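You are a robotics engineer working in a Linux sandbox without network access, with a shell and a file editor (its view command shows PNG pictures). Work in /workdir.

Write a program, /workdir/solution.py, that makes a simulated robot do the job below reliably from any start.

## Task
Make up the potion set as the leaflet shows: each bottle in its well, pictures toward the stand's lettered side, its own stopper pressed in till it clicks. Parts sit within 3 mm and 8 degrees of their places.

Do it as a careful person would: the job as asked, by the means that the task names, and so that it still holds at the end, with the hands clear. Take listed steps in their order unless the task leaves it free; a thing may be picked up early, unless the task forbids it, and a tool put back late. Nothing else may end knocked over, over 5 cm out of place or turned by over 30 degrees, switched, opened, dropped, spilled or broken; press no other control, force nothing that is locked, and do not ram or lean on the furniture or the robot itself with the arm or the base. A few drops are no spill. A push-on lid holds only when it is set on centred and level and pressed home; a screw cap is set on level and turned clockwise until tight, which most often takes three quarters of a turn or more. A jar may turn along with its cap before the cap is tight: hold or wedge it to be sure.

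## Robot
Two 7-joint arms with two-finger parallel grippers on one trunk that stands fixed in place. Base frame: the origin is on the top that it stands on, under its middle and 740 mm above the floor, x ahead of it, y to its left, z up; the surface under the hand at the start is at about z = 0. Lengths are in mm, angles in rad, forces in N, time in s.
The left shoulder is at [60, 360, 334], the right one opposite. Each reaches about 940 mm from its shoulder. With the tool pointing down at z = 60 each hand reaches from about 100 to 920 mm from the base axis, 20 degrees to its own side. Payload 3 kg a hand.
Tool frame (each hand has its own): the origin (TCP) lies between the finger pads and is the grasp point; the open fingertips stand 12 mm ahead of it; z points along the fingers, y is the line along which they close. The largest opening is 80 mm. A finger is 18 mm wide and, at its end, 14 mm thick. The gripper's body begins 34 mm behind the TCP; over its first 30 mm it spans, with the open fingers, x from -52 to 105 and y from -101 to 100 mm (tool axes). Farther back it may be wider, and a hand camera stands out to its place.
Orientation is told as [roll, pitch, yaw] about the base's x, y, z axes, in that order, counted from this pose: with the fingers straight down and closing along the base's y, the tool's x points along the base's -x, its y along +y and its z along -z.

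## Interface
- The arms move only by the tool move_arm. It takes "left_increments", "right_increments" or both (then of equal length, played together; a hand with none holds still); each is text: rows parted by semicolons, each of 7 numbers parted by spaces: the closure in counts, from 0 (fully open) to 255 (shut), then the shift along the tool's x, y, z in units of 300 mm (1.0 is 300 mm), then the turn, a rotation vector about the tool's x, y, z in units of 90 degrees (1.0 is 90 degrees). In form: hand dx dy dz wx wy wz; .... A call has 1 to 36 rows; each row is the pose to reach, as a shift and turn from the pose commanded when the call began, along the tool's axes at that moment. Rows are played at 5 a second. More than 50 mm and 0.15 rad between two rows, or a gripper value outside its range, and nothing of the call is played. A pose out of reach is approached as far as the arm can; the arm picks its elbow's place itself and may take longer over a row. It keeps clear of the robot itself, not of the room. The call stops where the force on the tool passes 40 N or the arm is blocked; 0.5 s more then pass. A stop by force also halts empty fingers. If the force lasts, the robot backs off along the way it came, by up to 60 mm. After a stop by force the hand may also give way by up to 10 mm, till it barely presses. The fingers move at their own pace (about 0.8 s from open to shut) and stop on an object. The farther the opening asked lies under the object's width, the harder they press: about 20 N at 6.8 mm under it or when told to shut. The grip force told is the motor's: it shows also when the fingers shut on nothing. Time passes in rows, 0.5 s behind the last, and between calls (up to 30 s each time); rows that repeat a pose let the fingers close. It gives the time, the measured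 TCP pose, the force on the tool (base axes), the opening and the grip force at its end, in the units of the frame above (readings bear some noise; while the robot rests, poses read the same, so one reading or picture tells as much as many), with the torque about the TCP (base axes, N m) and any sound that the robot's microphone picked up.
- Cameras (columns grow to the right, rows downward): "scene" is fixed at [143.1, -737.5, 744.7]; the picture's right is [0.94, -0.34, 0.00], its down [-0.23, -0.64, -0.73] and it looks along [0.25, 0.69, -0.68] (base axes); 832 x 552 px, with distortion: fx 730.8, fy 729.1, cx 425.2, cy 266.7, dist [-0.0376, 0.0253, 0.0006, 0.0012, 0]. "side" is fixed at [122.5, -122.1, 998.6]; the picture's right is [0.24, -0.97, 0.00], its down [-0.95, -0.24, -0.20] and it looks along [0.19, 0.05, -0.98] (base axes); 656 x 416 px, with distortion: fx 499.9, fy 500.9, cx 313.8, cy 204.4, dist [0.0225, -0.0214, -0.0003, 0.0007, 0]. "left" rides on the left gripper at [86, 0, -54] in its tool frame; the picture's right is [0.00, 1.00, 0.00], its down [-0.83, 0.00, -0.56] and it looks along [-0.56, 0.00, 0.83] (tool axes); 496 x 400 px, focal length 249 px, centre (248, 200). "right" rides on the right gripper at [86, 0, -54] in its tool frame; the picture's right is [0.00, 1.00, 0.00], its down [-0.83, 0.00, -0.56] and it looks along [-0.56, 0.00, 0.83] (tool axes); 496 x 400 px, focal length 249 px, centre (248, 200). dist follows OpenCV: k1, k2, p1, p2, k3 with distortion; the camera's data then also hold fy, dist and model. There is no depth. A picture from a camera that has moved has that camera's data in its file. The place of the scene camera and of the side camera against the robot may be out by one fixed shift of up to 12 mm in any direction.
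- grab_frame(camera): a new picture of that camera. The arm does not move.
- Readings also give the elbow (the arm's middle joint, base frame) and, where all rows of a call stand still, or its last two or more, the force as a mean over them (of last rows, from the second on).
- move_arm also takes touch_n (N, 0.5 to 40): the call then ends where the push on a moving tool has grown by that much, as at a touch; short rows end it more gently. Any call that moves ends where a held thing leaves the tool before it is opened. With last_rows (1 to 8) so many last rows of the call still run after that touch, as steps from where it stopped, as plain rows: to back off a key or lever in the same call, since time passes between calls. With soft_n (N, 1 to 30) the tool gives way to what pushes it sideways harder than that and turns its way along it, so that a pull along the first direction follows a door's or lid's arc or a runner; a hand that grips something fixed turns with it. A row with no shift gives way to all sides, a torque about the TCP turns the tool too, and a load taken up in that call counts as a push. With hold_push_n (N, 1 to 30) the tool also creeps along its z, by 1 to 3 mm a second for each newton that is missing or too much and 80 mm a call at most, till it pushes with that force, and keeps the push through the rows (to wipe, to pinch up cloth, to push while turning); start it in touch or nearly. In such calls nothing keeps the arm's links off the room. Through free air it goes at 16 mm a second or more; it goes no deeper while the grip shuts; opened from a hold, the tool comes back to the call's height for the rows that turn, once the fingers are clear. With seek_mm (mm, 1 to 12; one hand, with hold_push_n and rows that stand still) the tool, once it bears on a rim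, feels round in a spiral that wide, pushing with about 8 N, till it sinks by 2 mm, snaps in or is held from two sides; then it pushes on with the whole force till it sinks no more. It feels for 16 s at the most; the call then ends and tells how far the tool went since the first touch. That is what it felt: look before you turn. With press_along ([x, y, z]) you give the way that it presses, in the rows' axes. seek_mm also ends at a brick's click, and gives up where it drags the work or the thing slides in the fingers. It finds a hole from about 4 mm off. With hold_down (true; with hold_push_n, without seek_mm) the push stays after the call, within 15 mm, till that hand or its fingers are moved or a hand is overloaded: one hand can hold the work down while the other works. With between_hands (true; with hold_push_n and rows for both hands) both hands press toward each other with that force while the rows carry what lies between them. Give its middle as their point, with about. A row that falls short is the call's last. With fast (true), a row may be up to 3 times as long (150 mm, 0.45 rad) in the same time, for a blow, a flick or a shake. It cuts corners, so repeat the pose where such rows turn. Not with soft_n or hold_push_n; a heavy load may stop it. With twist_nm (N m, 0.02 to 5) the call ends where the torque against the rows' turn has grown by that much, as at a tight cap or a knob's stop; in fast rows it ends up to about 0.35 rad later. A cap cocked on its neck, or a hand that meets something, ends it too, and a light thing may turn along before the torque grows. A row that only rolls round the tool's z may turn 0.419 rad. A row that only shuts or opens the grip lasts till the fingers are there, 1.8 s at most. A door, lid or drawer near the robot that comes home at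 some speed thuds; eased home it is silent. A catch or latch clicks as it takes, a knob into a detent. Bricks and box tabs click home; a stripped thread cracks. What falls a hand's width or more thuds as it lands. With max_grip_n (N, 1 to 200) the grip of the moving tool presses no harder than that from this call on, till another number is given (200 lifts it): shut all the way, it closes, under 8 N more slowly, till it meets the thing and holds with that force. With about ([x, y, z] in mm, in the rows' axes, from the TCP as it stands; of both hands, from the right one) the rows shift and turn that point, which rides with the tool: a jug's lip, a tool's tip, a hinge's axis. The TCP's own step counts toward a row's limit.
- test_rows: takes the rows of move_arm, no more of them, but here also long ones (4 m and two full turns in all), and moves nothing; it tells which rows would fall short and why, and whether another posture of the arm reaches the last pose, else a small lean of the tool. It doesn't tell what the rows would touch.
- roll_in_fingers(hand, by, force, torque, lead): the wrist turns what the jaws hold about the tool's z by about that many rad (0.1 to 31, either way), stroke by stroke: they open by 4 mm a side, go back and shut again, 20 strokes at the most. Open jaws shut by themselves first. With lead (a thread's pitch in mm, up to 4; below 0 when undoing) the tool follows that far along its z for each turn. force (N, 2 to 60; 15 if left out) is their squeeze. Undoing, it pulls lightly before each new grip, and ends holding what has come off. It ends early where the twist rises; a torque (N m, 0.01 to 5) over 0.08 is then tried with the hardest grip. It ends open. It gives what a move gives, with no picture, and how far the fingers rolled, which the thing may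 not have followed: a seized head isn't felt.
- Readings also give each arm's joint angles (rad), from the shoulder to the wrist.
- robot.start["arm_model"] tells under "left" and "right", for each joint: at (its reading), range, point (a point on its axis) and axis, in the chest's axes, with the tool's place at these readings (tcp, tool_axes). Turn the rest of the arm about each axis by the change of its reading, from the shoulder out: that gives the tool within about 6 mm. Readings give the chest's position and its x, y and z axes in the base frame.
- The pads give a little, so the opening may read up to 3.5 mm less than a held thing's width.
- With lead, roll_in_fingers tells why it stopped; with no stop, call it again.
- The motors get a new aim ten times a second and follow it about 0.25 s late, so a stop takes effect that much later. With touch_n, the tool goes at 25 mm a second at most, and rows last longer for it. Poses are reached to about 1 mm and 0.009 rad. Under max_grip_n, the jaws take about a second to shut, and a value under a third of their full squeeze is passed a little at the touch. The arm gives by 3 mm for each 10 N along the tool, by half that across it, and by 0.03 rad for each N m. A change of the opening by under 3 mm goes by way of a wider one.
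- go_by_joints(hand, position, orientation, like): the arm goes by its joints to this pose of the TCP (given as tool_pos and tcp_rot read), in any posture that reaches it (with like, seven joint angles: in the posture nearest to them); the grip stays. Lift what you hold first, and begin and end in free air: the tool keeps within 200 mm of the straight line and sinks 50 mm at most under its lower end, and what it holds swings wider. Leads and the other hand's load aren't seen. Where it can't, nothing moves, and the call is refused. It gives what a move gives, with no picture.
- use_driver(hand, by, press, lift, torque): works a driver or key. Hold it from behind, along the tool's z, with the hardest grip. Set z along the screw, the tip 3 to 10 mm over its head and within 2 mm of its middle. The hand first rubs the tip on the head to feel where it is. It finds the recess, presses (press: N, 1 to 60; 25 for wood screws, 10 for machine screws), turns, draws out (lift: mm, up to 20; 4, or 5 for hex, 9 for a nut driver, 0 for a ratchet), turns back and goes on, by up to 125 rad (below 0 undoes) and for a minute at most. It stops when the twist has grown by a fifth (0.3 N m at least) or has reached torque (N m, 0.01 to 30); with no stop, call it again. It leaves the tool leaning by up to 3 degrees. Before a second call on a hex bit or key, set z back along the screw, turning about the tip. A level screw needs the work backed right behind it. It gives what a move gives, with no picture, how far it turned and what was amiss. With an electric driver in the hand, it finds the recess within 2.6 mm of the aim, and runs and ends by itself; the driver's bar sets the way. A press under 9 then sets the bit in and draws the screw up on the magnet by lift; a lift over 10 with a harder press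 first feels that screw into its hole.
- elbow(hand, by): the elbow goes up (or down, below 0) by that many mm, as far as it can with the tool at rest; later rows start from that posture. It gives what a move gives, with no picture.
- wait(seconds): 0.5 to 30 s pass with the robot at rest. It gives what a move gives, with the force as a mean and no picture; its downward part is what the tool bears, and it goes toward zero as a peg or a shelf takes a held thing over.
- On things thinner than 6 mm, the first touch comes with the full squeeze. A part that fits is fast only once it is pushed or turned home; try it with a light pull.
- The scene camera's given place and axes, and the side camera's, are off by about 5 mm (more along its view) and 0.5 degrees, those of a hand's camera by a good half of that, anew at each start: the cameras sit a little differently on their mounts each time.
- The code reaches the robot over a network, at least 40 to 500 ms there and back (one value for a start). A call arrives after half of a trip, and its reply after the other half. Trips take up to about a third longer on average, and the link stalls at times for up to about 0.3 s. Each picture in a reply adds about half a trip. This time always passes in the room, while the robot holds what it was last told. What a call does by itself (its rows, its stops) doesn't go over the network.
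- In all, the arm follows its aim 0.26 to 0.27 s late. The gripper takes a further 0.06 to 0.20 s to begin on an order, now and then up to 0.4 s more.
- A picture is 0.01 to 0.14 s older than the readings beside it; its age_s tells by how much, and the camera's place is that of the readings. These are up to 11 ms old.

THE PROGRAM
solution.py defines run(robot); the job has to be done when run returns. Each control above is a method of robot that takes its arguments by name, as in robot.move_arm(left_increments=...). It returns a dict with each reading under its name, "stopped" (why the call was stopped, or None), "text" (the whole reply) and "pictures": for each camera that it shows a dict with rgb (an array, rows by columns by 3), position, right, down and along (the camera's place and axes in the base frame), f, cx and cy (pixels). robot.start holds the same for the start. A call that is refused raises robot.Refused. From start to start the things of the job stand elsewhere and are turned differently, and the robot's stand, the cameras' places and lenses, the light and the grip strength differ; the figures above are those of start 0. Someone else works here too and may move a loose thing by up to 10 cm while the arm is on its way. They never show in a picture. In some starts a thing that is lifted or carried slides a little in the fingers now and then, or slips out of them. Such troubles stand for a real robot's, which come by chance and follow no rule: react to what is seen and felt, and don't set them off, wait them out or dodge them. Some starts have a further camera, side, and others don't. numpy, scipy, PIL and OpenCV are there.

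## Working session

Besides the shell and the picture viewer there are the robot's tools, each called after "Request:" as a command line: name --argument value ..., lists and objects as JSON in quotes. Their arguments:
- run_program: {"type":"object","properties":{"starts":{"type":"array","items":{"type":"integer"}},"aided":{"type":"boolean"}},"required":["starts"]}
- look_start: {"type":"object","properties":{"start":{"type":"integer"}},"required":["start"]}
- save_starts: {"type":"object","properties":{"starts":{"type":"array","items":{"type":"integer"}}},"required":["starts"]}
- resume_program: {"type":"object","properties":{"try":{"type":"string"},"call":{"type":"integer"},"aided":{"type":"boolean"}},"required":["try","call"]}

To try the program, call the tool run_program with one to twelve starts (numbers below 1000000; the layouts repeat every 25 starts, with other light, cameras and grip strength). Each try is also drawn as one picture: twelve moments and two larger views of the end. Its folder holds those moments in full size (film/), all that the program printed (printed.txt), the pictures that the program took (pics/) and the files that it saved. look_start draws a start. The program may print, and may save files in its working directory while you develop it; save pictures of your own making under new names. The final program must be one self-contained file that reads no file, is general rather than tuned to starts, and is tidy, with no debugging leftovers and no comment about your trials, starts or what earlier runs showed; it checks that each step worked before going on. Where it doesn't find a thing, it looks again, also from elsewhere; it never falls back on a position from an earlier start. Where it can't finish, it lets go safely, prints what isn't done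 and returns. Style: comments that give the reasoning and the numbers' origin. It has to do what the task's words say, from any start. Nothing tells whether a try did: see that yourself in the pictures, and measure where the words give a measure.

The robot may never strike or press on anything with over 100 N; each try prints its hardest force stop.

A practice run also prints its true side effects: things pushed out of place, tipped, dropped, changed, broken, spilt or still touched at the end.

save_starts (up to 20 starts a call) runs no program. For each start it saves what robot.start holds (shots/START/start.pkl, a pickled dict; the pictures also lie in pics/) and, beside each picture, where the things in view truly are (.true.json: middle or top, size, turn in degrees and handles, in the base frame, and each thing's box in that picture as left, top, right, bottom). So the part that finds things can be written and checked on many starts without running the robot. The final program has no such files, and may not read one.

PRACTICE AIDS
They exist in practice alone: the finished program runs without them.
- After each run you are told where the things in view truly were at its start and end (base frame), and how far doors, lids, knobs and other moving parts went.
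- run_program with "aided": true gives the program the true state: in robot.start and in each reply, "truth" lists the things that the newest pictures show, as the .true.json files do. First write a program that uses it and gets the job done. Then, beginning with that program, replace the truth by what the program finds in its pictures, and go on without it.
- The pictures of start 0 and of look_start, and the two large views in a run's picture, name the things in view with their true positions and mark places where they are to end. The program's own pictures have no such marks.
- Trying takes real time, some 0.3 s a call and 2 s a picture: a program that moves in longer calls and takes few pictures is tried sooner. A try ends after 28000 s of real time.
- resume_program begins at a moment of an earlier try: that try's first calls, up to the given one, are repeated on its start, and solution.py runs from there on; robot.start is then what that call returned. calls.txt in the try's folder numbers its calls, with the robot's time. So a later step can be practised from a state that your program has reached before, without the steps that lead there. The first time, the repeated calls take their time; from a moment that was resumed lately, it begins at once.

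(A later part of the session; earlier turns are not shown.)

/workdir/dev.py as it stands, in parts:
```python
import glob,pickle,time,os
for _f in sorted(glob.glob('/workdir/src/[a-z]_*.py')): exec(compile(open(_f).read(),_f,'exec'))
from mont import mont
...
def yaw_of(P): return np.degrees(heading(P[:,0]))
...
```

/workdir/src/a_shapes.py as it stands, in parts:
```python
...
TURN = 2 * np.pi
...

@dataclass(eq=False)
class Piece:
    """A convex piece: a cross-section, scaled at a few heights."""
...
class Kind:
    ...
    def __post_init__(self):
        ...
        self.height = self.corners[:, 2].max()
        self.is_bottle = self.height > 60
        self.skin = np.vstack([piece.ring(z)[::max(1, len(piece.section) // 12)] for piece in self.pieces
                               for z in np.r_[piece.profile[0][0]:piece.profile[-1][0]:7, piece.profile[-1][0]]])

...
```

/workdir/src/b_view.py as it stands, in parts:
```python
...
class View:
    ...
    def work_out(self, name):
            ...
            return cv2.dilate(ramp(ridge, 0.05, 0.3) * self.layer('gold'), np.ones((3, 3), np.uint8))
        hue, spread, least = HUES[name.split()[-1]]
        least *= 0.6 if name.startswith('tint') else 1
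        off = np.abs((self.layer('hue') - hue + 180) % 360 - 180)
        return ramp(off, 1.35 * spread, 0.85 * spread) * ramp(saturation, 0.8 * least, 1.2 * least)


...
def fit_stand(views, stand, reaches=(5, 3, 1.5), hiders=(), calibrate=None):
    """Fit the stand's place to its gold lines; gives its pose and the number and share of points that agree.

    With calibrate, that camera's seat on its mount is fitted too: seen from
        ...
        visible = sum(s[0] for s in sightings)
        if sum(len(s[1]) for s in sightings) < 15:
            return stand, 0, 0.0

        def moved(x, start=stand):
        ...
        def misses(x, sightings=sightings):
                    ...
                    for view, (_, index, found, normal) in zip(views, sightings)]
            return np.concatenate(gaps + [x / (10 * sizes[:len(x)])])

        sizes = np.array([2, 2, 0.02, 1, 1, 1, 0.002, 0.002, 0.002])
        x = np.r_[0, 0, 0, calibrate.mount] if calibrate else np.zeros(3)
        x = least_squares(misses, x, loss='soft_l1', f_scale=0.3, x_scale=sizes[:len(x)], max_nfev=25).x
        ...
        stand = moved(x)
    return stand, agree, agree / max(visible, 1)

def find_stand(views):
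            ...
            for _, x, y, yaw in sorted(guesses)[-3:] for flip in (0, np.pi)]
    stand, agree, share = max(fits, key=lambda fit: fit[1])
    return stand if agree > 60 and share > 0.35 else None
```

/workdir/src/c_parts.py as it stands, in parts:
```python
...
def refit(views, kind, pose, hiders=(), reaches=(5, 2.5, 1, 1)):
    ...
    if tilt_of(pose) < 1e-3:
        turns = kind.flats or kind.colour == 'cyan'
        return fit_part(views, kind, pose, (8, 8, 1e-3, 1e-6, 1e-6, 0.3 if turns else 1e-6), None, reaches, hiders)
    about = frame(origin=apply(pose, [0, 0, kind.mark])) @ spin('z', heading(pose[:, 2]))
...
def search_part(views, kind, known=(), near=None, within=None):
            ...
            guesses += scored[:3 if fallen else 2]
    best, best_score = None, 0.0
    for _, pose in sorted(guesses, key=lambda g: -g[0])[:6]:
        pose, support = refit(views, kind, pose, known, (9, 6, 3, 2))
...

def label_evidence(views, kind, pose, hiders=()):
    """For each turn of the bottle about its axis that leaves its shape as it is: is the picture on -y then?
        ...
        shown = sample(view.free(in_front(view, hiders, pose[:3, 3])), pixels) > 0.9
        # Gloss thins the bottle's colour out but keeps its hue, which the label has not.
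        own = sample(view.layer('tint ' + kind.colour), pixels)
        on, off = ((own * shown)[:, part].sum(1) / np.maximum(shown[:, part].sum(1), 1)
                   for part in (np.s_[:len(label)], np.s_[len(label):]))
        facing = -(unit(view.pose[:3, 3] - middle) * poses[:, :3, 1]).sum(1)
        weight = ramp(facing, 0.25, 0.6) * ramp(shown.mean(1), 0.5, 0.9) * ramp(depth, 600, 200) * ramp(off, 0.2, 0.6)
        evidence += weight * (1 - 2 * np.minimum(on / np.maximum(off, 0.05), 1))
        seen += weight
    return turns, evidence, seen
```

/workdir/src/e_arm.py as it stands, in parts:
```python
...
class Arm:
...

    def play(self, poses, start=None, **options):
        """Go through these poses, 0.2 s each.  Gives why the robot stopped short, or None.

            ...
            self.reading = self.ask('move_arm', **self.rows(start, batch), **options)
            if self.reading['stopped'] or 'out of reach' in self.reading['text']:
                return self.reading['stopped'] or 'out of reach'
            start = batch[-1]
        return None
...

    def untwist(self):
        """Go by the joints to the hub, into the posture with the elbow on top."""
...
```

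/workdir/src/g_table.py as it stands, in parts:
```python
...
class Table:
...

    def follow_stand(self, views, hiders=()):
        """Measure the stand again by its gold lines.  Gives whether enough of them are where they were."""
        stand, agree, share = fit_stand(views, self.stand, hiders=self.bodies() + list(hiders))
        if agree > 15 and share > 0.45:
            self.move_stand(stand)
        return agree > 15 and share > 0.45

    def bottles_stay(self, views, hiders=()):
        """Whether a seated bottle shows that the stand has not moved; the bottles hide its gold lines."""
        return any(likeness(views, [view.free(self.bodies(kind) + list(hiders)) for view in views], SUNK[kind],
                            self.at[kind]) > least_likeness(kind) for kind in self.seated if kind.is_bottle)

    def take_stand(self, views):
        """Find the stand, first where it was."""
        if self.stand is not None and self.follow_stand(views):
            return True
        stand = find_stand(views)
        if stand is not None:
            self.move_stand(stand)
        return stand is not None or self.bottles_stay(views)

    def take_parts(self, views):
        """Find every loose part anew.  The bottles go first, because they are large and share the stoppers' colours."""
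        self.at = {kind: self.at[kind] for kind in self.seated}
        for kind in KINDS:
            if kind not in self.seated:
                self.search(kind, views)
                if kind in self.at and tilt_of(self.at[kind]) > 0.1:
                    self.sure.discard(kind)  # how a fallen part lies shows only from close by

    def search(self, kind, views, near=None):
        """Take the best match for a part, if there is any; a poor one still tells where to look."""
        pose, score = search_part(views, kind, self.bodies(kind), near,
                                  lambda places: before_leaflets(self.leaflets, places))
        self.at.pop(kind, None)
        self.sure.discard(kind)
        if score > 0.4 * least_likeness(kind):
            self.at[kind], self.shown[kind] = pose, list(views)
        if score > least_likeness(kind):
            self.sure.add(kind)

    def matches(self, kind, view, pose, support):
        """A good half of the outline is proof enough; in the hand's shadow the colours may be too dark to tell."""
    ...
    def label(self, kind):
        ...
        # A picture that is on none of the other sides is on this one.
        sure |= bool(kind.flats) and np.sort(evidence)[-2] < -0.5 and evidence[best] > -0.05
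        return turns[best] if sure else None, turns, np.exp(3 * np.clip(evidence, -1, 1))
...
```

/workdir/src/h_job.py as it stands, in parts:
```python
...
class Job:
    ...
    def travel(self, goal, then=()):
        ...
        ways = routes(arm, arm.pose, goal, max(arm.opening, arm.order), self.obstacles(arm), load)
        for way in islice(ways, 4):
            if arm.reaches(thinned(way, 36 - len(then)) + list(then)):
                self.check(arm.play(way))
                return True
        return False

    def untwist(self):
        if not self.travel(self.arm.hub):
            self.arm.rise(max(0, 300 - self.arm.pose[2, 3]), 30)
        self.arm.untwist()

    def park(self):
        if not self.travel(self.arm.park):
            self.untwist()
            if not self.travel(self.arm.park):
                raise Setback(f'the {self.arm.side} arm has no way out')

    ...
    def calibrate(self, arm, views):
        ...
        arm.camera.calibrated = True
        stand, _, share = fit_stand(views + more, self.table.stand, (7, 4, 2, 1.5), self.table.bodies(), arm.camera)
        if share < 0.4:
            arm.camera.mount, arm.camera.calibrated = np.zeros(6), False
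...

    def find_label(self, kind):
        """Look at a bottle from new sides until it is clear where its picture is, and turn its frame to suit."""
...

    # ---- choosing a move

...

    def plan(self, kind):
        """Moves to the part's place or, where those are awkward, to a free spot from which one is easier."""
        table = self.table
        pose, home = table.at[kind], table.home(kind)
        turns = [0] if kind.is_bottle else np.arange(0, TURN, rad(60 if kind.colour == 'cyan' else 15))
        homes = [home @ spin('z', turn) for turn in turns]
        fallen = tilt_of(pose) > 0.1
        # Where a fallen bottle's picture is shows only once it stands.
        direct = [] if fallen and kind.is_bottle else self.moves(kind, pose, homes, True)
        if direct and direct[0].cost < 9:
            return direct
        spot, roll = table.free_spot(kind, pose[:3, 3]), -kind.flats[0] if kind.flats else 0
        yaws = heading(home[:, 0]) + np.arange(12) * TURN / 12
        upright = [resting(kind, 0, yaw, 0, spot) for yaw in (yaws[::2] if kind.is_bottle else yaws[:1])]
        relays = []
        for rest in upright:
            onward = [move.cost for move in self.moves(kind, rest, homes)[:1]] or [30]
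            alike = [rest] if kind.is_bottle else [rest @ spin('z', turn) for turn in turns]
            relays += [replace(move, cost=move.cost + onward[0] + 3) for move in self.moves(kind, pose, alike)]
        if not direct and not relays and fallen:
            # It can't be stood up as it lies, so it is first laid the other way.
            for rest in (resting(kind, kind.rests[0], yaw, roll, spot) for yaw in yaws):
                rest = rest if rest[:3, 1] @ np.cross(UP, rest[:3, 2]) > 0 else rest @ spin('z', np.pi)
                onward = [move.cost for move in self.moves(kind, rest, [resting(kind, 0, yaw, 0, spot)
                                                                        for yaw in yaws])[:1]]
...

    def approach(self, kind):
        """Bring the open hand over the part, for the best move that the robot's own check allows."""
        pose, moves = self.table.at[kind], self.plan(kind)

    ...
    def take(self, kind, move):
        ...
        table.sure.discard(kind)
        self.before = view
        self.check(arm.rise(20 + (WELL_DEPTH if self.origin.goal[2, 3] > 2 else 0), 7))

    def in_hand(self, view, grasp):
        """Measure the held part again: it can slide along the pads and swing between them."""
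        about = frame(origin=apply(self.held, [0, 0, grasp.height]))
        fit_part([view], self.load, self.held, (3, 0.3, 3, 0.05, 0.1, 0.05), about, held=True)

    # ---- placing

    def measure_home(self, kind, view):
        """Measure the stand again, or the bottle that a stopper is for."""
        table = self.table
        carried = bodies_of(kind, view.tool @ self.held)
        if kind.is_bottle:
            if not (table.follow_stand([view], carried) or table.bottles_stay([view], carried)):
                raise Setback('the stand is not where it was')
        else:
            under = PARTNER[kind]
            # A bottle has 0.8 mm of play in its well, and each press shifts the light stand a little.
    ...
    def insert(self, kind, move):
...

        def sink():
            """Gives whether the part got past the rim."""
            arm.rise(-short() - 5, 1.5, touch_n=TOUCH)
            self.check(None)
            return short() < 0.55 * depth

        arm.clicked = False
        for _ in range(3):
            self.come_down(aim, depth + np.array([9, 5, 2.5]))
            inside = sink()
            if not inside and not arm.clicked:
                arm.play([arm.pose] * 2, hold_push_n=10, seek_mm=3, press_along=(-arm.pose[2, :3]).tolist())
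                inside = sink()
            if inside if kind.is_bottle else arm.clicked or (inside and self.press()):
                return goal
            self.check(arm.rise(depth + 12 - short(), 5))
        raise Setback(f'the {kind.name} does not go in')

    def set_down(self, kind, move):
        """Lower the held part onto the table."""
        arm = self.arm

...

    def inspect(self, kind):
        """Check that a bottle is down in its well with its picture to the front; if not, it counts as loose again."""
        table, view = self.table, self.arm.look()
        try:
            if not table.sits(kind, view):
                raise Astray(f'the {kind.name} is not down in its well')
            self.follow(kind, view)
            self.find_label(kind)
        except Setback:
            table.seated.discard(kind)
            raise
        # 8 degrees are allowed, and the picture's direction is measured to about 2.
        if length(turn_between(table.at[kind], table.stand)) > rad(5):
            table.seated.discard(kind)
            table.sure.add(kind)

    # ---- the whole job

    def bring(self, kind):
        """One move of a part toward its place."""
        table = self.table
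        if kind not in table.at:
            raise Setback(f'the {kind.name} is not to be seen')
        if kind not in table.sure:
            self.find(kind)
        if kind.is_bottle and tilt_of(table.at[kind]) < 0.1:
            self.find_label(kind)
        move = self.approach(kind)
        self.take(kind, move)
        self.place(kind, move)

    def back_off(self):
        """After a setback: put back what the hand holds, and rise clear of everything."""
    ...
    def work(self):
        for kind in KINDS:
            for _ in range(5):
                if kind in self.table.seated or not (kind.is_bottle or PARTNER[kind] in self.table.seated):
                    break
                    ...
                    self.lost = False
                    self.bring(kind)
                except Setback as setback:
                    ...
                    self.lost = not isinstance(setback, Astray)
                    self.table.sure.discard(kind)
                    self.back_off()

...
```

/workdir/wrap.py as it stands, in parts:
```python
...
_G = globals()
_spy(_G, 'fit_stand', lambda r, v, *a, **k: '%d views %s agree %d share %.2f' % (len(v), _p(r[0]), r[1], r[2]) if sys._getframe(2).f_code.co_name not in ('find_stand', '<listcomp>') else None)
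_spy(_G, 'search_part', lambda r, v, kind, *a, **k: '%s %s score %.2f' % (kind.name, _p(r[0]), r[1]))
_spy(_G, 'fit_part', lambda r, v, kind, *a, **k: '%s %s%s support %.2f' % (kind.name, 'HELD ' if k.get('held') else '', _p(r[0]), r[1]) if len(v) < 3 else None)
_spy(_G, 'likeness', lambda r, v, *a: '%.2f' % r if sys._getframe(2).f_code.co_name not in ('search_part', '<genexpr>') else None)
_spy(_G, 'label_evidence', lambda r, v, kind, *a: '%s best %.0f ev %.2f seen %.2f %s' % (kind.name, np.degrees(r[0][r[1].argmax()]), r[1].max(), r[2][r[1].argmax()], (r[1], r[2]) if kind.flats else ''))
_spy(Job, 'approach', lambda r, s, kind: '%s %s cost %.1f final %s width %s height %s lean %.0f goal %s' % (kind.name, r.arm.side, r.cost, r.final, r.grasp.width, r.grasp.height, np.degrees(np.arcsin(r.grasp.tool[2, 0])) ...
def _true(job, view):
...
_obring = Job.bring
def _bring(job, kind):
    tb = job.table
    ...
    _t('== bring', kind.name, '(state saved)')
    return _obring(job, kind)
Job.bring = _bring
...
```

View /workdir/v/a.png

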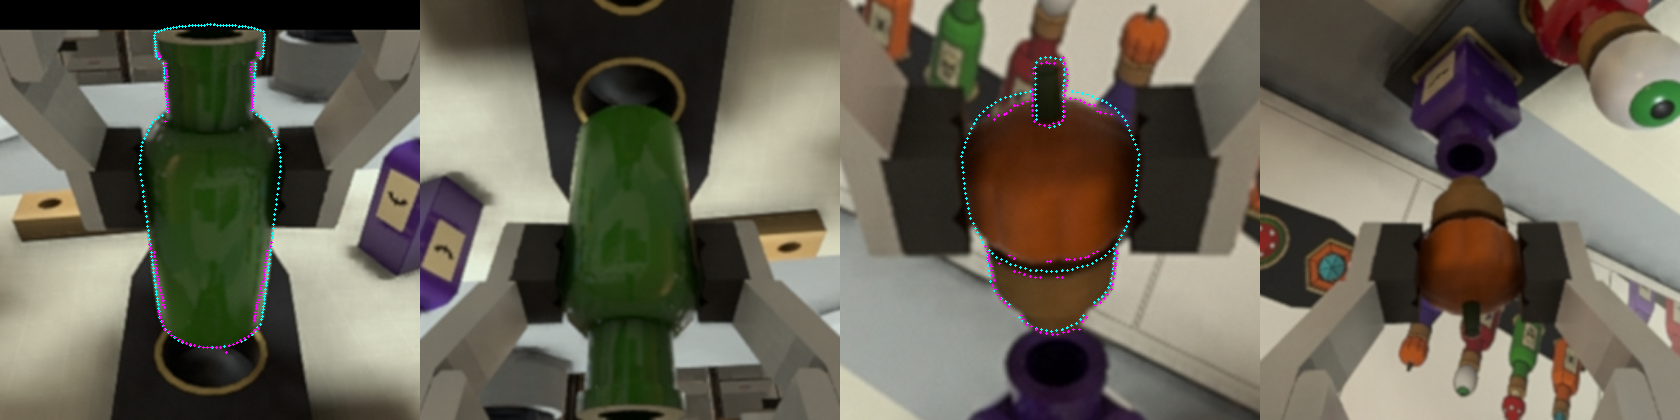

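```bash
cd /workdir; cat > ed.py <<'E'
def sub(p,a,b):
    s=open(p).read(); assert a in s,(p,a); open(p,'w').write(s.replace(a,b))
def between(p,a,b,new):
    s=open(p).read(); i=s.index(a); j=s.index(b,i) if b else len(s); open(p,'w').write(s[:i]+new+s[j:])
A,B,C,D,E,F,G,H,W=['/workdir/src/'+n+'.py' for n in 'a_shapes b_view c_parts d_room e_arm f_plan g_table h_job'.split()]+['/workdir/wrap.py']
E
python3 - <<'EOF'
exec(open('ed.py').read())
# ---- stand fit: tell how much could be seen
sub(B,'''    """Fit the stand's place to its gold lines; gives its pose and the number and share of points that agree.
''','''    """Fit the stand's place to its gold lines; gives its pose and how many points agree and could be seen.
''')
sub(B,'''        if sum(len(s[1]) for s in sightings) < 15:
            return stand, 0, 0.0
''','''        if sum(len(s[1]) for s in sightings) < 5:
            return stand, 0, visible
''')
sub(B,'''            return np.concatenate(gaps + [x / (10 * sizes[:len(x)])])

        sizes = np.array([2, 2, 0.02, 1, 1, 1, 0.002, 0.002, 0.002])
''','''            return np.concatenate(gaps + [x / sizes[:len(x)]])

        # A change by these sizes counts like one pixel, so what the lines leave open stays as it was.
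        sizes = np.array([2, 2, 0.01, 10, 10, 10, 0.02, 0.02, 0.02])
''')
sub(B,"    return stand, agree, agree / max(visible, 1)","    return stand, agree, visible")
sub(B,'''    stand, agree, share = max(fits, key=lambda fit: fit[1])
    return stand if agree > 60 and share > 0.35 else None''','''    stand, agree, visible = max(fits, key=lambda fit: fit[1])
    return stand if agree > max(60, 0.35 * visible) else None''')
sub(B,"""        hue, spread, least = HUES[name.split()[-1]]
        least *= 0.6 if name.startswith('tint') else 1
        off = np.abs((self.layer('hue') - hue + 180) % 360 - 180)
        return ramp(off, 1.35 * spread, 0.85 * spread) * ramp(saturation, 0.8 * least, 1.2 * least)
""","""        hue, spread, least = HUES[name.split()[-1]]
        least *= 0.6 if name.startswith('tint') else 1
        off = np.abs(hue_step(hue, self.layer('hue')))
        return ramp(off, 1.35 * spread, 0.85 * spread) * ramp(saturation, 0.8 * least, 1.2 * least)
""")
sub(B,"""@dataclass
class Camera:""","""def hue_step(a, b):
    return (b - a + 180) % 360 - 180


@dataclass
class Camera:""")
sub(W,"'%d views %s agree %d share %.2f'","'%d views %s agree %d of %d'")
sub(C,"""        own = sample(view.layer('tint ' + kind.colour), pixels)
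""","""        own = sample(view.layer('tint ' + kind.colour), pixels)
        if kind.colour == 'orange' and shown[:, len(label):].any():
            # Cream is only 10 degrees yellower than orange, so there the hue is compared with the bottle's own.
            hue = hue_step(HUES['orange'][0], sample(view.layer('hue'), pixels))
            front = (shown & (facing > 0.25)[:, None] & (own > 0.5))[:, len(label):]
            own = own * ramp(hue - (np.median(hue[:, len(label):][front]) if front.any() else 0), 7, 3)
""")
sub(C,"""        facing = -(unit(view.pose[:3, 3] - middle) * poses[:, :3, 1]).sum(1)
""","")
sub(C,"""        # Gloss thins the bottle's colour out""","""        facing = -(unit(view.pose[:3, 3] - middle) * poses[:, :3, 1]).sum(1)
        # Gloss thins the bottle's colour out""")
sub(C,"if kind.colour == 'orange' and shown[:, len(label):].any():","if kind.colour == 'orange':")
sub(C,"""            front = (shown & (facing > 0.25)[:, None] & (own > 0.5))[:, len(label):]
            own = own * ramp(hue - (np.median(hue[:, len(label):][front]) if front.any() else 0), 7, 3)
""","""            bare = (shown & (facing > 0.25)[:, None] & (own > 0.5))[:, len(label):]
            own = own * ramp(hue - (np.median(hue[:, len(label):][bare]) if bare.any() else 0), 7, 3)
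""")
between(C,"    best, best_score = None, 0.0\n    for _, pose in sorted(guesses","def label_evidence",'''    return best_of(views, masks, kind, [refit(views, kind, pose, known, (9, 6, 3, 2))
                                        for _, pose in sorted(guesses, key=lambda g: -g[0])[:6]])


def best_of(views, masks, kind, fits):
    """Of some fitted poses, each with its support, the one that the colours bear out best, and its score."""
    scored = [(pose, likeness(views, masks, kind, pose) * (0.6 + 0.4 * support)) for pose, support in fits]
    return max(scored + [(None, 0.0)], key=lambda pair: pair[1])


def search_propped(views, kind, known, near):
    """Look for a part at any height and slant: it may have dropped onto the stand, into a well or against the rack.

    This takes close pictures from several sides.  Gives its pose and likeness, or None and 0.
    """
    masks = [view.free(known) for view in views]
    ranges = [near[0] + np.arange(-110, 111, 5), near[1] + np.arange(-110, 111, 5), np.arange(0, 111, 5)]
    points, guesses = lattice(*ranges), []
    slants = [np.eye(4)] + [spin('z', yaw) @ spin('y', tilt) @ spin('z', -kind.flats[0] if kind.flats else 0)
                            for tilt in rad([30, 60, 90, 120, 150]) for yaw in np.arange(12) * TURN / 12]
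    for colour, height in [(kind.colour, kind.mark)] + [('cork', 13)] * (not kind.is_bottle):
        share, seen = vote(views, colour, points, masks)
        space = (share * seen / (seen + 1)).reshape([len(values) for values in ranges])
        space = ndimage.gaussian_filter(space, 1.3) - ndimage.gaussian_filter(space, 5.0)
        tops = np.flatnonzero((space == ndimage.maximum_filter(space, 5)) & (space > 0.08))
        for point in points[tops[np.argsort(-space.flat[tops])[:3]]]:
            poses = [shift(*point) @ slant @ shift(0, 0, -height) for slant in slants]
            guesses += sorted(((likeness(views, masks, kind, pose), pose) for pose in poses), key=lambda g: -g[0])[:3]
    fits = []
    for _, start in sorted(guesses, key=lambda g: -g[0])[:4]:
        for roll in rad([0, 45, 90, 135] if kind.flats else [0]):
            pose = start @ spin('z', roll)
            pose, support = fit_part(views, kind, pose, (10, 10, 10, 0.3, 0.3, 0.3 if kind.turns else 1e-6),
                                     pose @ shift(0, 0, kind.mark), (10, 7, 4, 2, 1), known)
            if tilt_of(pose) < 0.1:  # then it stands on something level
                foot = apply(pose, [0, 0, kind.mark]) - kind.mark * UP
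                pose = shift(*foot) @ spin('z', heading(pose[:, 0]))
            if apply(pose, kind.corners)[:, 2].min() > -2:
                fits.append((pose, support))
    return best_of(views, masks, kind, fits)


''')
sub(C,"""        turns = kind.flats or kind.colour == 'cyan'
        return fit_part(views, kind, pose, (8, 8, 1e-3, 1e-6, 1e-6, 0.3 if turns else 1e-6), None, reaches, hiders)""",
"""        slack = (8, 8, 1e-3, 1e-6, 1e-6, 0.3 if kind.turns else 1e-6)
        return fit_part(views, kind, pose, slack, None, reaches, hiders)""")
sub(A,"""        self.is_bottle = self.height > 60
""","""        self.is_bottle = self.height > 60
        self.turns = bool(self.flats) or self.colour == 'cyan'  # whether its outline shows a turn about its axis
""")

between(G,"    def follow_stand(self","    def matches(self",'''    def follow_stand(self, views, hiders=()):
        """Measure the stand again by its gold lines.  Gives whether they are there, or None if too few show."""
        stand, agree, visible = fit_stand(views, self.stand, hiders=self.bodies() + list(hiders))
        if agree > max(8, 0.45 * visible):
            self.move_stand(stand)
            return True
        return False if visible > 12 and agree < 0.25 * visible else None

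    def shows(self, kind, views):
        """Whether these pictures show a seated bottle where it should be."""
        masks = [view.free(in_front(view, self.bodies(kind), self.at[kind][:3, 3])) for view in views]
        return likeness(views, masks, SUNK[kind], self.at[kind]) > 0.5 * least_likeness(kind)

    def take_stand(self, views):
        """Find the stand, first where it was.  Once bottles hide its gold lines, they vouch for it instead."""
        if self.stand is not None and self.follow_stand(views):
            return True
        stand = find_stand(views)
        if stand is not None:
            self.move_stand(stand)
        return stand is not None or any(self.shows(kind, views) for kind in self.seated if kind.is_bottle)

    def take_parts(self, views):
        """Find every loose part anew.  The bottles go first: they are large, and share the stoppers' colours."""
        for top, under in PARTNER.items():
            if under in self.seated and top not in self.seated and not self.shows(under, views):
                self.seated.remove(under)
        self.at = {kind: self.at[kind] for kind in self.seated}
        for kind in KINDS:
            if kind not in self.seated:
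                self.search(kind, views)
                if kind in self.at and tilt_of(self.at[kind]) > 0.1:
                    self.sure.discard(kind)  # how a fallen part lies shows only from close by

    def search(self, kind, views, near=None):
        """Take the best match for a part, if there is any; a poor one still tells where to look."""
        pose, score = search_part(views, kind, self.bodies(kind), near,
                                  lambda places: before_leaflets(self.leaflets, places))
        if near is not None:
            # With more freedom a fit always gets a little better, so it has to be clearly better.
            propped, propped_score = search_propped(views, kind, self.bodies(kind), near)
            if propped_score > 1.15 * score:
                pose, score = propped, propped_score
        self.at.pop(kind, None)
        self.sure.discard(kind)
        if score > 0.4 * least_likeness(kind):
            self.at[kind], self.shown[kind] = pose, list(views)
        if score > least_likeness(kind):
            self.sure.add(kind)

''')
sub(G,"np.sort(evidence)[-2] < -0.5 and","np.sort(evidence)[-2] < -0.4 and")

sub(E,"""            if self.reading['stopped'] or 'out of reach' in self.reading['text']:
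                return self.reading['stopped'] or 'out of reach'
""","""            if self.reading['stopped']:
                return self.reading['stopped']
""")
sub(E,"Gives why the robot stopped short, or None.","Gives why the robot stopped, or None.")
sub(E,"""    def play(self, poses, start=None""","""    def is_at(self, pose):
        return length(self.pose[:3, 3] - pose[:3, 3]) < 6 and length(turn_between(self.pose, pose)) < 0.04

    def play(self, poses, start=None""")
between(H,"        for way in islice(ways, 4):","    def untwist",'''        for way in islice(ways, 4):
            if not arm.reaches(thinned(way, 36 - len(then)) + list(then)):
                continue
            # The robot places the elbow row by row, so the very rows are checked too, one call's worth at a time.
            for first in range(0, len(way), 36):
                batch = way[first:first + 36]
                if not arm.reaches(batch):
                    break
                self.check(arm.play(batch))
            else:
                return arm.is_at(goal)
            if first:  # the other ways begin where the arm no longer is
                break
        return False

''')
sub(H,"""        stand, _, share = fit_stand(views + more, self.table.stand, (7, 4, 2, 1.5), self.table.bodies(), arm.camera)
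        if share < 0.4:""","""        stand, agree, visible = fit_stand(views + more, self.table.stand, (7, 4, 2, 1.5), (), arm.camera)
        if agree < 0.4 * visible:""")
between(H,"    def find_label(self","    # ---- choosing",'''    def find_label(self, kind, looks, expected=False):
        """Look at a bottle from new sides until it is clear where its picture is, and turn its frame to suit.

        With expected, it is looked for first where the frame has it now.  Gives whether it was found.
        """
        table = self.table
        for look in range(looks + 1):
            turn, turns, odds = table.label(kind)
            if turn is not None:
                table.at[kind] = table.at[kind] @ spin('z', turn)
            if turn is not None or look == looks:
                return turn is not None
            odds = odds * (1 + 20 * expected * (np.abs(wrap(turns)) < 0.3))
            sides = np.array([-(table.at[kind] @ spin('z', turn))[:3, 1] for turn in turns])
            middle = middle_of(kind, table.at[kind])
            apart = apart_from([view for view in table.shown[kind] if view.depth(middle) < 280], middle)

            def wish(ways, sides=sides, odds=odds, apart=apart):
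                return -25 * ramp(ways @ sides.T, 0.25, 0.75) @ odds / odds.sum() + 0.3 * apart(ways)

            self.follow(kind, self.look_at(middle, wish))

''')
between(H,"    def plan(self, kind):","    def approach",'''    def plan(self, kind):
        """Moves to the part's place or, where those are awkward, to a free spot from which one is easier."""
        table = self.table
        pose, home = table.at[kind], table.home(kind)
        spot, yaws = table.free_spot(kind, pose[:3, 3]), np.arange(12) * TURN / 12
        final = not kind.is_bottle or kind in self.labelled
        if not final:  # where a bottle's picture is shows best once it stands in the open
            goals = [resting(kind, 0, yaw, 0, spot) for yaw in yaws]
        elif kind.is_bottle:
            goals = [home]
        else:
            goals = [home @ spin('z', turn) for turn in np.arange(0, TURN, rad(30 if kind.turns else 15))]
        direct = self.moves(kind, pose, goals, final)
        if direct and direct[0].cost < 9:
            return direct
        # On the free spot it stands or lies as it does now, but turned another way.
        tilt, relays = 0 if tilt_of(pose) < 0.5 else kind.rests[0], []
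        roll = np.arctan2(pose[2, 1], -pose[2, 0]) if tilt else 0
        for rest in (resting(kind, tilt, yaw, roll, spot) for yaw in yaws):
            onward = [move.cost for move in self.moves(kind, rest, goals[::1 + len(goals) // 13])[:1]] or [40]
            relays += [replace(move, cost=move.cost + onward[0] + 3) for move in self.moves(kind, pose, [rest])]
        return sorted(direct + relays, key=lambda move: move.cost)

''')
between(H,"        self.before = view","    def measure_home",'''        self.check(arm.rise(20 + (WELL_DEPTH if self.origin.goal[2, 3] > 2 else 0), 7))

    def in_hand(self, view, grasp):
        """Measure the held part again: it can slide along the pads and swing between them.

        One picture tells distance poorly (gloss makes a bottle look up to 4 mm farther), so the
        measure is taken only where the foot has moved across the line of sight.
        """
        about = frame(origin=apply(self.held, [0, 0, grasp.height]))
        held, support = fit_part([view], self.load, self.held, (4, 0.3, 4, 0.05, 0.15, 0.05), about,
                                 (7, 4, 2, 1), held=True)
        across = np.cross(held[:3, 3] - self.held[:3, 3], unit(self.held[:3, 3] - HAND_CAMERA[:3, 3]))
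        if support > 0.4 and length(across) > 1.3:
            self.held = held

    # ---- placing

''')
sub(H,"if not (table.follow_stand([view], carried) or table.bottles_stay([view], carried)):","if table.follow_stand([view], carried) is False:")
between(H,"        def sink():","    def set_down",'''        def sink():
            """Gives whether the part got past the rim."""
            arm.rise(-short() - 5, 1.5, touch_n=TOUCH)
            self.check(None)
            if short() < -3.5 and not arm.clicked:
                raise Setback(f'the {kind.name} met nothing where it should sit')
            return short() < 0.55 * depth

        arm.clicked = False
        for _ in range(3):
            self.come_down(aim, depth + np.array([9, 5, 2.5]))
            inside = sink()
            if not inside and not arm.clicked:
                arm.play([arm.pose] * 2, hold_push_n=10, seek_mm=3, press_along=(-arm.pose[2, :3]).tolist())
                inside = sink()
            if inside if kind.is_bottle else arm.clicked or (inside and self.press()):
                return goal
            self.check(arm.rise(depth + 12 - short(), 5))
        raise Setback(f'the {kind.name} does not go in')

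''')
between(H,"    def inspect(self","    def back_off",'''    def inspect(self, kind):
        """Check that a bottle is down in its well with its picture to the front; if not, it counts as loose again."""
        table, view = self.table, self.arm.look()
        if not table.sits(kind, view):
            table.seated.discard(kind)
            raise Astray(f'the {kind.name} is not down in its well')
        table.follow(kind, view)
        # The stand's front may face an arm's base; the picture's place is then known from before the move only.
        with suppress(Astray):
            self.find_label(kind, 1, expected=True)
        # 8 degrees are allowed, and the picture's direction is measured to about 2.
        if length(turn_between(table.at[kind], table.stand)) > rad(5.5):
            table.seated.discard(kind)

    # ---- the whole job

    def bring(self, kind, again):
        """One move of a part toward its place.  After any earlier one, the part is looked at anew."""
        table = self.table
        if kind not in table.at:
            raise Setback(f'the {kind.name} is not to be seen')
        if again or kind not in table.sure:
            self.find(kind)
        self.labelled = set()
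        if kind.is_bottle and tilt_of(table.at[kind]) < 0.1 and self.find_label(kind, 5):
            self.labelled.add(kind)
        move = self.approach(kind)
        self.take(kind, move)
        self.place(kind, move)

''')
s=open(H).read()
s=s.replace("""        self.labelled = set()
        if kind.is_bottle and tilt_of(table.at[kind]) < 0.1 and self.find_label(kind, 5):
            self.labelled.add(kind)
        move = self.approach(kind)
""","""        ready = not kind.is_bottle or (tilt_of(table.at[kind]) < 0.1 and self.find_label(kind, 5))
        move = self.approach(kind, ready)
""").replace("        final = not kind.is_bottle or kind in self.labelled\n        if not final:","        if not ready:").replace("goals, final)\n        if direct","goals, ready)\n        if direct").replace("def plan(self, kind):","def plan(self, kind, ready):").replace("def approach(self, kind):","def approach(self, kind, ready):").replace("self.plan(kind)","self.plan(kind, ready)")
s=s.replace("for _ in range(5):\n                if kind in self.table.seated or","for attempt in range(6):\n                if kind in self.table.seated or").replace("self.bring(kind)","self.bring(kind, attempt > 0)").replace("                    self.table.sure.discard(kind)\n                    self.back_off()","                    self.back_off()")
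open(H,'w').write(s)
sub(W,"def _bring(job, kind):","def _bring(job, kind, *a):"); sub(W,"return _obring(job, kind)","return _obring(job, kind, *a)")
sub(W,"lambda r, s, kind: '%s %s cost","lambda r, s, kind, *a: '%s %s cost")
sub(W,"_spy(_G, 'fit_part',","_spy(_G, 'search_propped', lambda r, v, kind, *a, **k: '%s %s score %.2f' % (kind.name, _p(r[0]), r[1]))\n_spy(_G, 'fit_part',")
sub(W,"if len(v) < 3 else None)","if len(v) < 2 else None)")
sub(W,"not in ('search_part', '<genexpr>')","not in ('search_part', '<genexpr>', '<listcomp>', 'best_of')")
EOF
cat > t23.py <<'E'
exec(open('st.py').read())
def P(p): return 'None' if p is None else '%s yaw %.0f tilt %.0f'%(p[:3,3],yaw_of(p),np.degrees(tilt_of(p)))
for name,a,b,ki in (('015_start3',171,182,0),('015_start3',73,84,0),('015_start1',497,516,1),('015_start2',305,318,4),('015_start2',134,146,1)):
    r=Run(name); job=r.job(a); k=KINDS[ki]; tb=job.table; vs=[r.view(n) for n in r.frames(a,b)][:4]; t=r.truth(b,k); print(name,k.name,t['centre'],t['yaw'],t['tilt'])
    for m in range(2,len(vs)+1):
        t0=time.time(); p,s=search_part(vs[:m],k,tb.bodies(k),np.array(t['centre'])); t1=time.time(); q,u=search_propped(vs[:m],k,tb.bodies(k),np.array(t['centre']))
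        print('  ',m,P(p),'%.2f'%s,'|',P(q),'%.2f'%u,'%.1f %.1f s'%(t1-t0,time.time()-t1))
r=Run('015_start3'); k=KINDS[0]; pose=shift(334.3,-164,4)@spin('z',rad(-3))
for n in (73,76,79,83,89): print(n,label_evidence([r.view(n)],k,pose)[1:])
r=Run('015_start2'); job=r.job(304); t=time.time(); Pl=job.plan(STOPPERS[0],True); print(len(Pl),time.time()-t,[(m.arm.side,round(m.cost,1),m.final,P(m.goal)) for m in Pl[:3]])
E
timeout 550 python3 t23.py
```

```text
015_start3 six-sided bottle [335.0, -164.0, 39.0] -3.0 0
   2 [ 341.23 -163.99    0.  ] yaw 47 tilt 0 0.43 | [ 363.02 -165.48   51.52] yaw 77 tilt 106 0.52 0.5 1.1 s
   3 [ 334.42 -164.      0.  ] yaw -4 tilt 0 0.43 | [ 335.82 -164.33   70.49] yaw -4 tilt 177 0.53 0.8 1.7 s
   4 [ 334.09 -163.94    0.  ] yaw 51 tilt 0 0.41 | [ 335.51 -164.14   70.35] yaw -5 tilt 178 0.52 0.7 2.7 s
015_start3 six-sided bottle [335.0, -164.0, 39.0] -3.0 0
   2 [ 333.13 -167.24    0.  ] yaw 26 tilt 0 0.40 | [ 333.91 -164.8    68.54] yaw -123 tilt 179 0.47 0.5 1.5 s
   3 [ 334.5  -163.84    0.  ] yaw 55 tilt 0 0.38 | [ 334.71 -163.18   69.7 ] yaw -125 tilt 179 0.50 0.9 2.4 s
   4 [ 334.36 -163.73    0.  ] yaw 56 tilt 0 0.38 | [ 335.17 -163.16   69.17] yaw -5 tilt 178 0.49 1.2 3.5 s
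015_start1 round bottle [241.0, -304.0, 39.0] -29.0 0
   2 [ 241.39 -303.89    0.  ] yaw -0 tilt 0 0.42 | [ 241.69 -303.96    3.83] yaw -0 tilt 0 0.50 0.6 0.8 s
   3 [ 241.29 -303.52    0.  ] yaw 0 tilt 0 0.42 | [ 241.87 -303.88    3.86] yaw -0 tilt 0 0.49 0.6 1.1 s
   4 [ 240.88 -303.52    0.  ] yaw 0 tilt 0 0.41 | [ 240.89 -303.94    3.97] yaw 0 tilt 0 0.54 1.2 1.6 s
015_start2 crystal stopper [262.0, -317.0, 10.0] 71.0 94
   2 [ 269.88 -293.32   11.4 ] yaw 72 tilt 93 0.67 | [ 269.76 -293.25   11.27] yaw -10 tilt 93 0.68 0.5 1.0 s
   3 [ 269.84 -293.28   11.38] yaw 68 tilt 93 0.71 | [ 269.68 -293.33   11.25] yaw 152 tilt 94 0.73 0.6 1.6 s
   4 [ 269.56 -293.19   11.51] yaw 75 tilt 93 0.71 | [ 269.46 -293.03   11.65] yaw 12 tilt 94 0.72 0.7 2.0 s
015_start2 round bottle [140.0, 117.0, 35.0] 53.0 0
   2 [140.22 117.16  -0.  ] yaw 0 tilt 0 0.67 | None 0.00 0.6 0.8 s
73 (array([-0.47, -0.49,  0.  ,  0.  ,  0.  ,  0.  ]), array([0.47, 0.49, 0.  , 0.  , 0.  , 0.  ]))
76 (array([ 0.  ,  0.  ,  0.  ,  0.  ,  0.62, -1.  ]), array([0.  , 0.  , 0.  , 0.  , 0.88, 1.  ]))
79 (array([ 0. ,  0. , -0.9, -1. ,  0. ,  0. ]), array([0. , 0. , 0.9, 1. , 0. , 0. ]))
83 (array([ 0.  ,  0.  ,  0.  , -0.49,  0.8 ,  0.  ]), array([0.  , 0.  , 0.  , 0.49, 1.  , 0.  ]))
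89 (array([ 0.  ,  0.  ,  0.  , -0.01,  0.83, -0.25]), array([0.  , 0.  , 0.  , 0.01, 1.  , 0.25]))
67 10.739818572998047 [('left', np.float64(20.6), False, '[400.92  10.    12.79] yaw -1 tilt 94'), ('left', np.float64(21.7), False, '[400.92  10.    12.79] yaw -1 tilt 94'), ('left', np.float64(21.7), False, '[343.22  -5.46  12.79] yaw -151 tilt 94')]
```

```bash
cd /workdir && ls && wc -l src/* && cat src/g_table.py
```

```text
build.sh
dev.py
ed.py
exp1.py
geo.py
inhand.sh
mont.py
moved.py
pics
plotall.py
replay.py
resume.txt
runs
shots
solution.py
src
st.py
start0
states
t1.py
t10.py
t11.py
t12.py
t13.py
t14.py
t15.py
t16.py
t17.py
t18.py
t19.py
t2.py
t20.py
t21.py
t22.py
t23.py
t3.py
t4.py
t5.py
t6.py
t7.py
t8.py
t9.py
t_col.py
t_stand.py
tr.sh
v
v_log.py
wrap.py
xlib.py
xlib2.py
  174 src/a_shapes.py
  261 src/b_view.py
  289 src/c_parts.py
   91 src/d_room.py
  249 src/e_arm.py
  121 src/f_plan.py
  137 src/g_table.py
  477 src/h_job.py
 1799 total


# ------------------------------------------------- what is known of the table

STAND_SKIN = lattice(np.linspace(-114, 114, 30), np.linspace(-30, 30, 9), [STAND_TOP - 1])


def least_likeness(kind):
    """The likeness that tells a part from its look-alikes; the white eyeball stands out least from the table."""
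    return 0.25 if kind.colour == 'white' else 0.36


def middle_of(kind, pose):
    return apply(pose, [0, 0, kind.height / 2])


class Table:
    """Where everything was last seen."""

    def __init__(self):
        self.stand = None
        self.at = {}         # each part's pose
        self.sure = set()    # the loose parts whose pose is beyond doubt
        self.shown = {}      # the pictures of each part since it last moved
        self.seated = set()  # the parts that are in their places
        self.leaflets, self.clutter = [], np.zeros((0, 3))

    def home(self, kind):
        """The part's place in the finished set."""
        if kind.is_bottle:
            return self.stand @ WELLS[BOTTLES.index(kind)]
        return self.at[PARTNER[kind]] @ SEAT

    def move_stand(self, stand):
        """Take a new measure of the stand; what is seated goes along."""
        for kind in self.seated:
            self.at[kind] = stand @ inverse(self.stand) @ self.at[kind]
        self.stand = stand

    def shape(self, kind):
        return SUNK[kind] if kind in self.seated else kind

    def bodies(self, *without):
        return [body for kind, pose in self.at.items() if kind not in without
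                for body in bodies_of(self.shape(kind), pose)]

    def things(self, *without):
        rows = [balls(leaflet_points(self.leaflets), 8), balls(self.clutter, 2)]
        rows += [balls(apply(pose, kind.skin), 1) for kind, pose in self.at.items() if kind not in without]
        return np.vstack(rows + ([] if self.stand is None else [balls(apply(self.stand, STAND_SKIN), 1)]))

    def follow_stand(self, views, hiders=()):
        """Measure the stand again by its gold lines.  Gives whether they are there, or None if too few show."""
        stand, agree, visible = fit_stand(views, self.stand, hiders=self.bodies() + list(hiders))
        if agree > max(8, 0.45 * visible):
            self.move_stand(stand)
            return True
        return False if visible > 12 and agree < 0.25 * visible else None

    def shows(self, kind, views):
        """Whether these pictures show a seated bottle where it should be."""
        masks = [view.free(in_front(view, self.bodies(kind), self.at[kind][:3, 3])) for view in views]
        return likeness(views, masks, SUNK[kind], self.at[kind]) > 0.5 * least_likeness(kind)

    def take_stand(self, views):
        """Find the stand, first where it was.  Once bottles hide its gold lines, they vouch for it instead."""
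        if self.stand is not None and self.follow_stand(views):
            return True
        stand = find_stand(views)
        if stand is not None:
            self.move_stand(stand)
        return stand is not None or any(self.shows(kind, views) for kind in self.seated if kind.is_bottle)

    def take_parts(self, views):
        """Find every loose part anew.  The bottles go first: they are large, and share the stoppers' colours."""
        for top, under in PARTNER.items():
            if under in self.seated and top not in self.seated and not self.shows(under, views):
                self.seated.remove(under)
        self.at = {kind: self.at[kind] for kind in self.seated}
        for kind in KINDS:
            if kind not in self.seated:
                self.search(kind, views)
                if kind in self.at and tilt_of(self.at[kind]) > 0.1:
                    self.sure.discard(kind)  # how a fallen part lies shows only from close by

    def search(self, kind, views, near=None):
        """Take the best match for a part, if there is any; a poor one still tells where to look."""
        pose, score = search_part(views, kind, self.bodies(kind), near,
                                  lambda places: before_leaflets(self.leaflets, places))
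        if near is not None:
            # With more freedom a fit always gets a little better, so it has to be clearly better.
            propped, propped_score = search_propped(views, kind, self.bodies(kind), near)
            if propped_score > 1.15 * score:
                pose, score = propped, propped_score
        self.at.pop(kind, None)
        self.sure.discard(kind)
        if score > 0.4 * least_likeness(kind):
            self.at[kind], self.shown[kind] = pose, list(views)
        if score > least_likeness(kind):
            self.sure.add(kind)

    def matches(self, kind, view, pose, support):
        """A good half of the outline is proof enough; in the hand's shadow the colours may be too dark to tell."""
        mask = view.free(in_front(view, self.bodies(kind), pose[:3, 3]))
        return support > 0.55 or (support > 0.2 and likeness([view], [mask], self.shape(kind), pose)
                                  > 0.5 * least_likeness(kind))

    def follow(self, kind, view):
        """Measure a part again from close by.  Gives whether it is still where it was."""
        pose, support = refit([view], self.shape(kind), self.at[kind], self.bodies(kind))
        if not self.matches(kind, view, pose, support):
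            return False
        self.at[kind] = pose
        self.shown[kind].append(view)
        return True

    def sits(self, kind, view):
        """Whether the picture shows a seated bottle upright and at its full depth."""
        about = frame(origin=self.at[kind][:3, 3])
        pose, support = fit_part([view], SUNK[kind], self.at[kind], (0.4, 0.4, 3, 0.01, 0.01, 1e-6), about,
                                 (4, 2, 1), self.bodies(kind))
        return self.matches(kind, view, pose, support) and pose[2, 3] - self.at[kind][2, 3] < 3

    def label(self, kind):
        """The turn that brings a bottle's picture to -y (None while in doubt), and each turn with its odds."""
        turns, evidence, seen = label_evidence(self.shown[kind], kind, self.at[kind], self.bodies(kind))
        best = evidence.argmax()
        sure = evidence[best] > 0.4 * seen[best] and seen[best] > (0.4 if kind.flats else 0.9)
        # A picture that is on none of the other sides is on this one.
        sure |= bool(kind.flats) and np.sort(evidence)[-2] < -0.4 and evidence[best] > -0.05
        return turns[best] if sure else None, turns, np.exp(3 * np.clip(evidence, -1, 1))

    def free_spot(self, kind, near):
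        """A place in the middle of the table, in easy reach of both arms, that is far from everything."""
        places = lattice(np.arange(230, 421, 10), np.arange(-220, 121, 10))
        room = cKDTree(self.things(kind)[:, :2]).query(places)[0]
        return places[np.argmax(np.minimum(room, 90) - 0.03 * length(places - near[:2]))]
```

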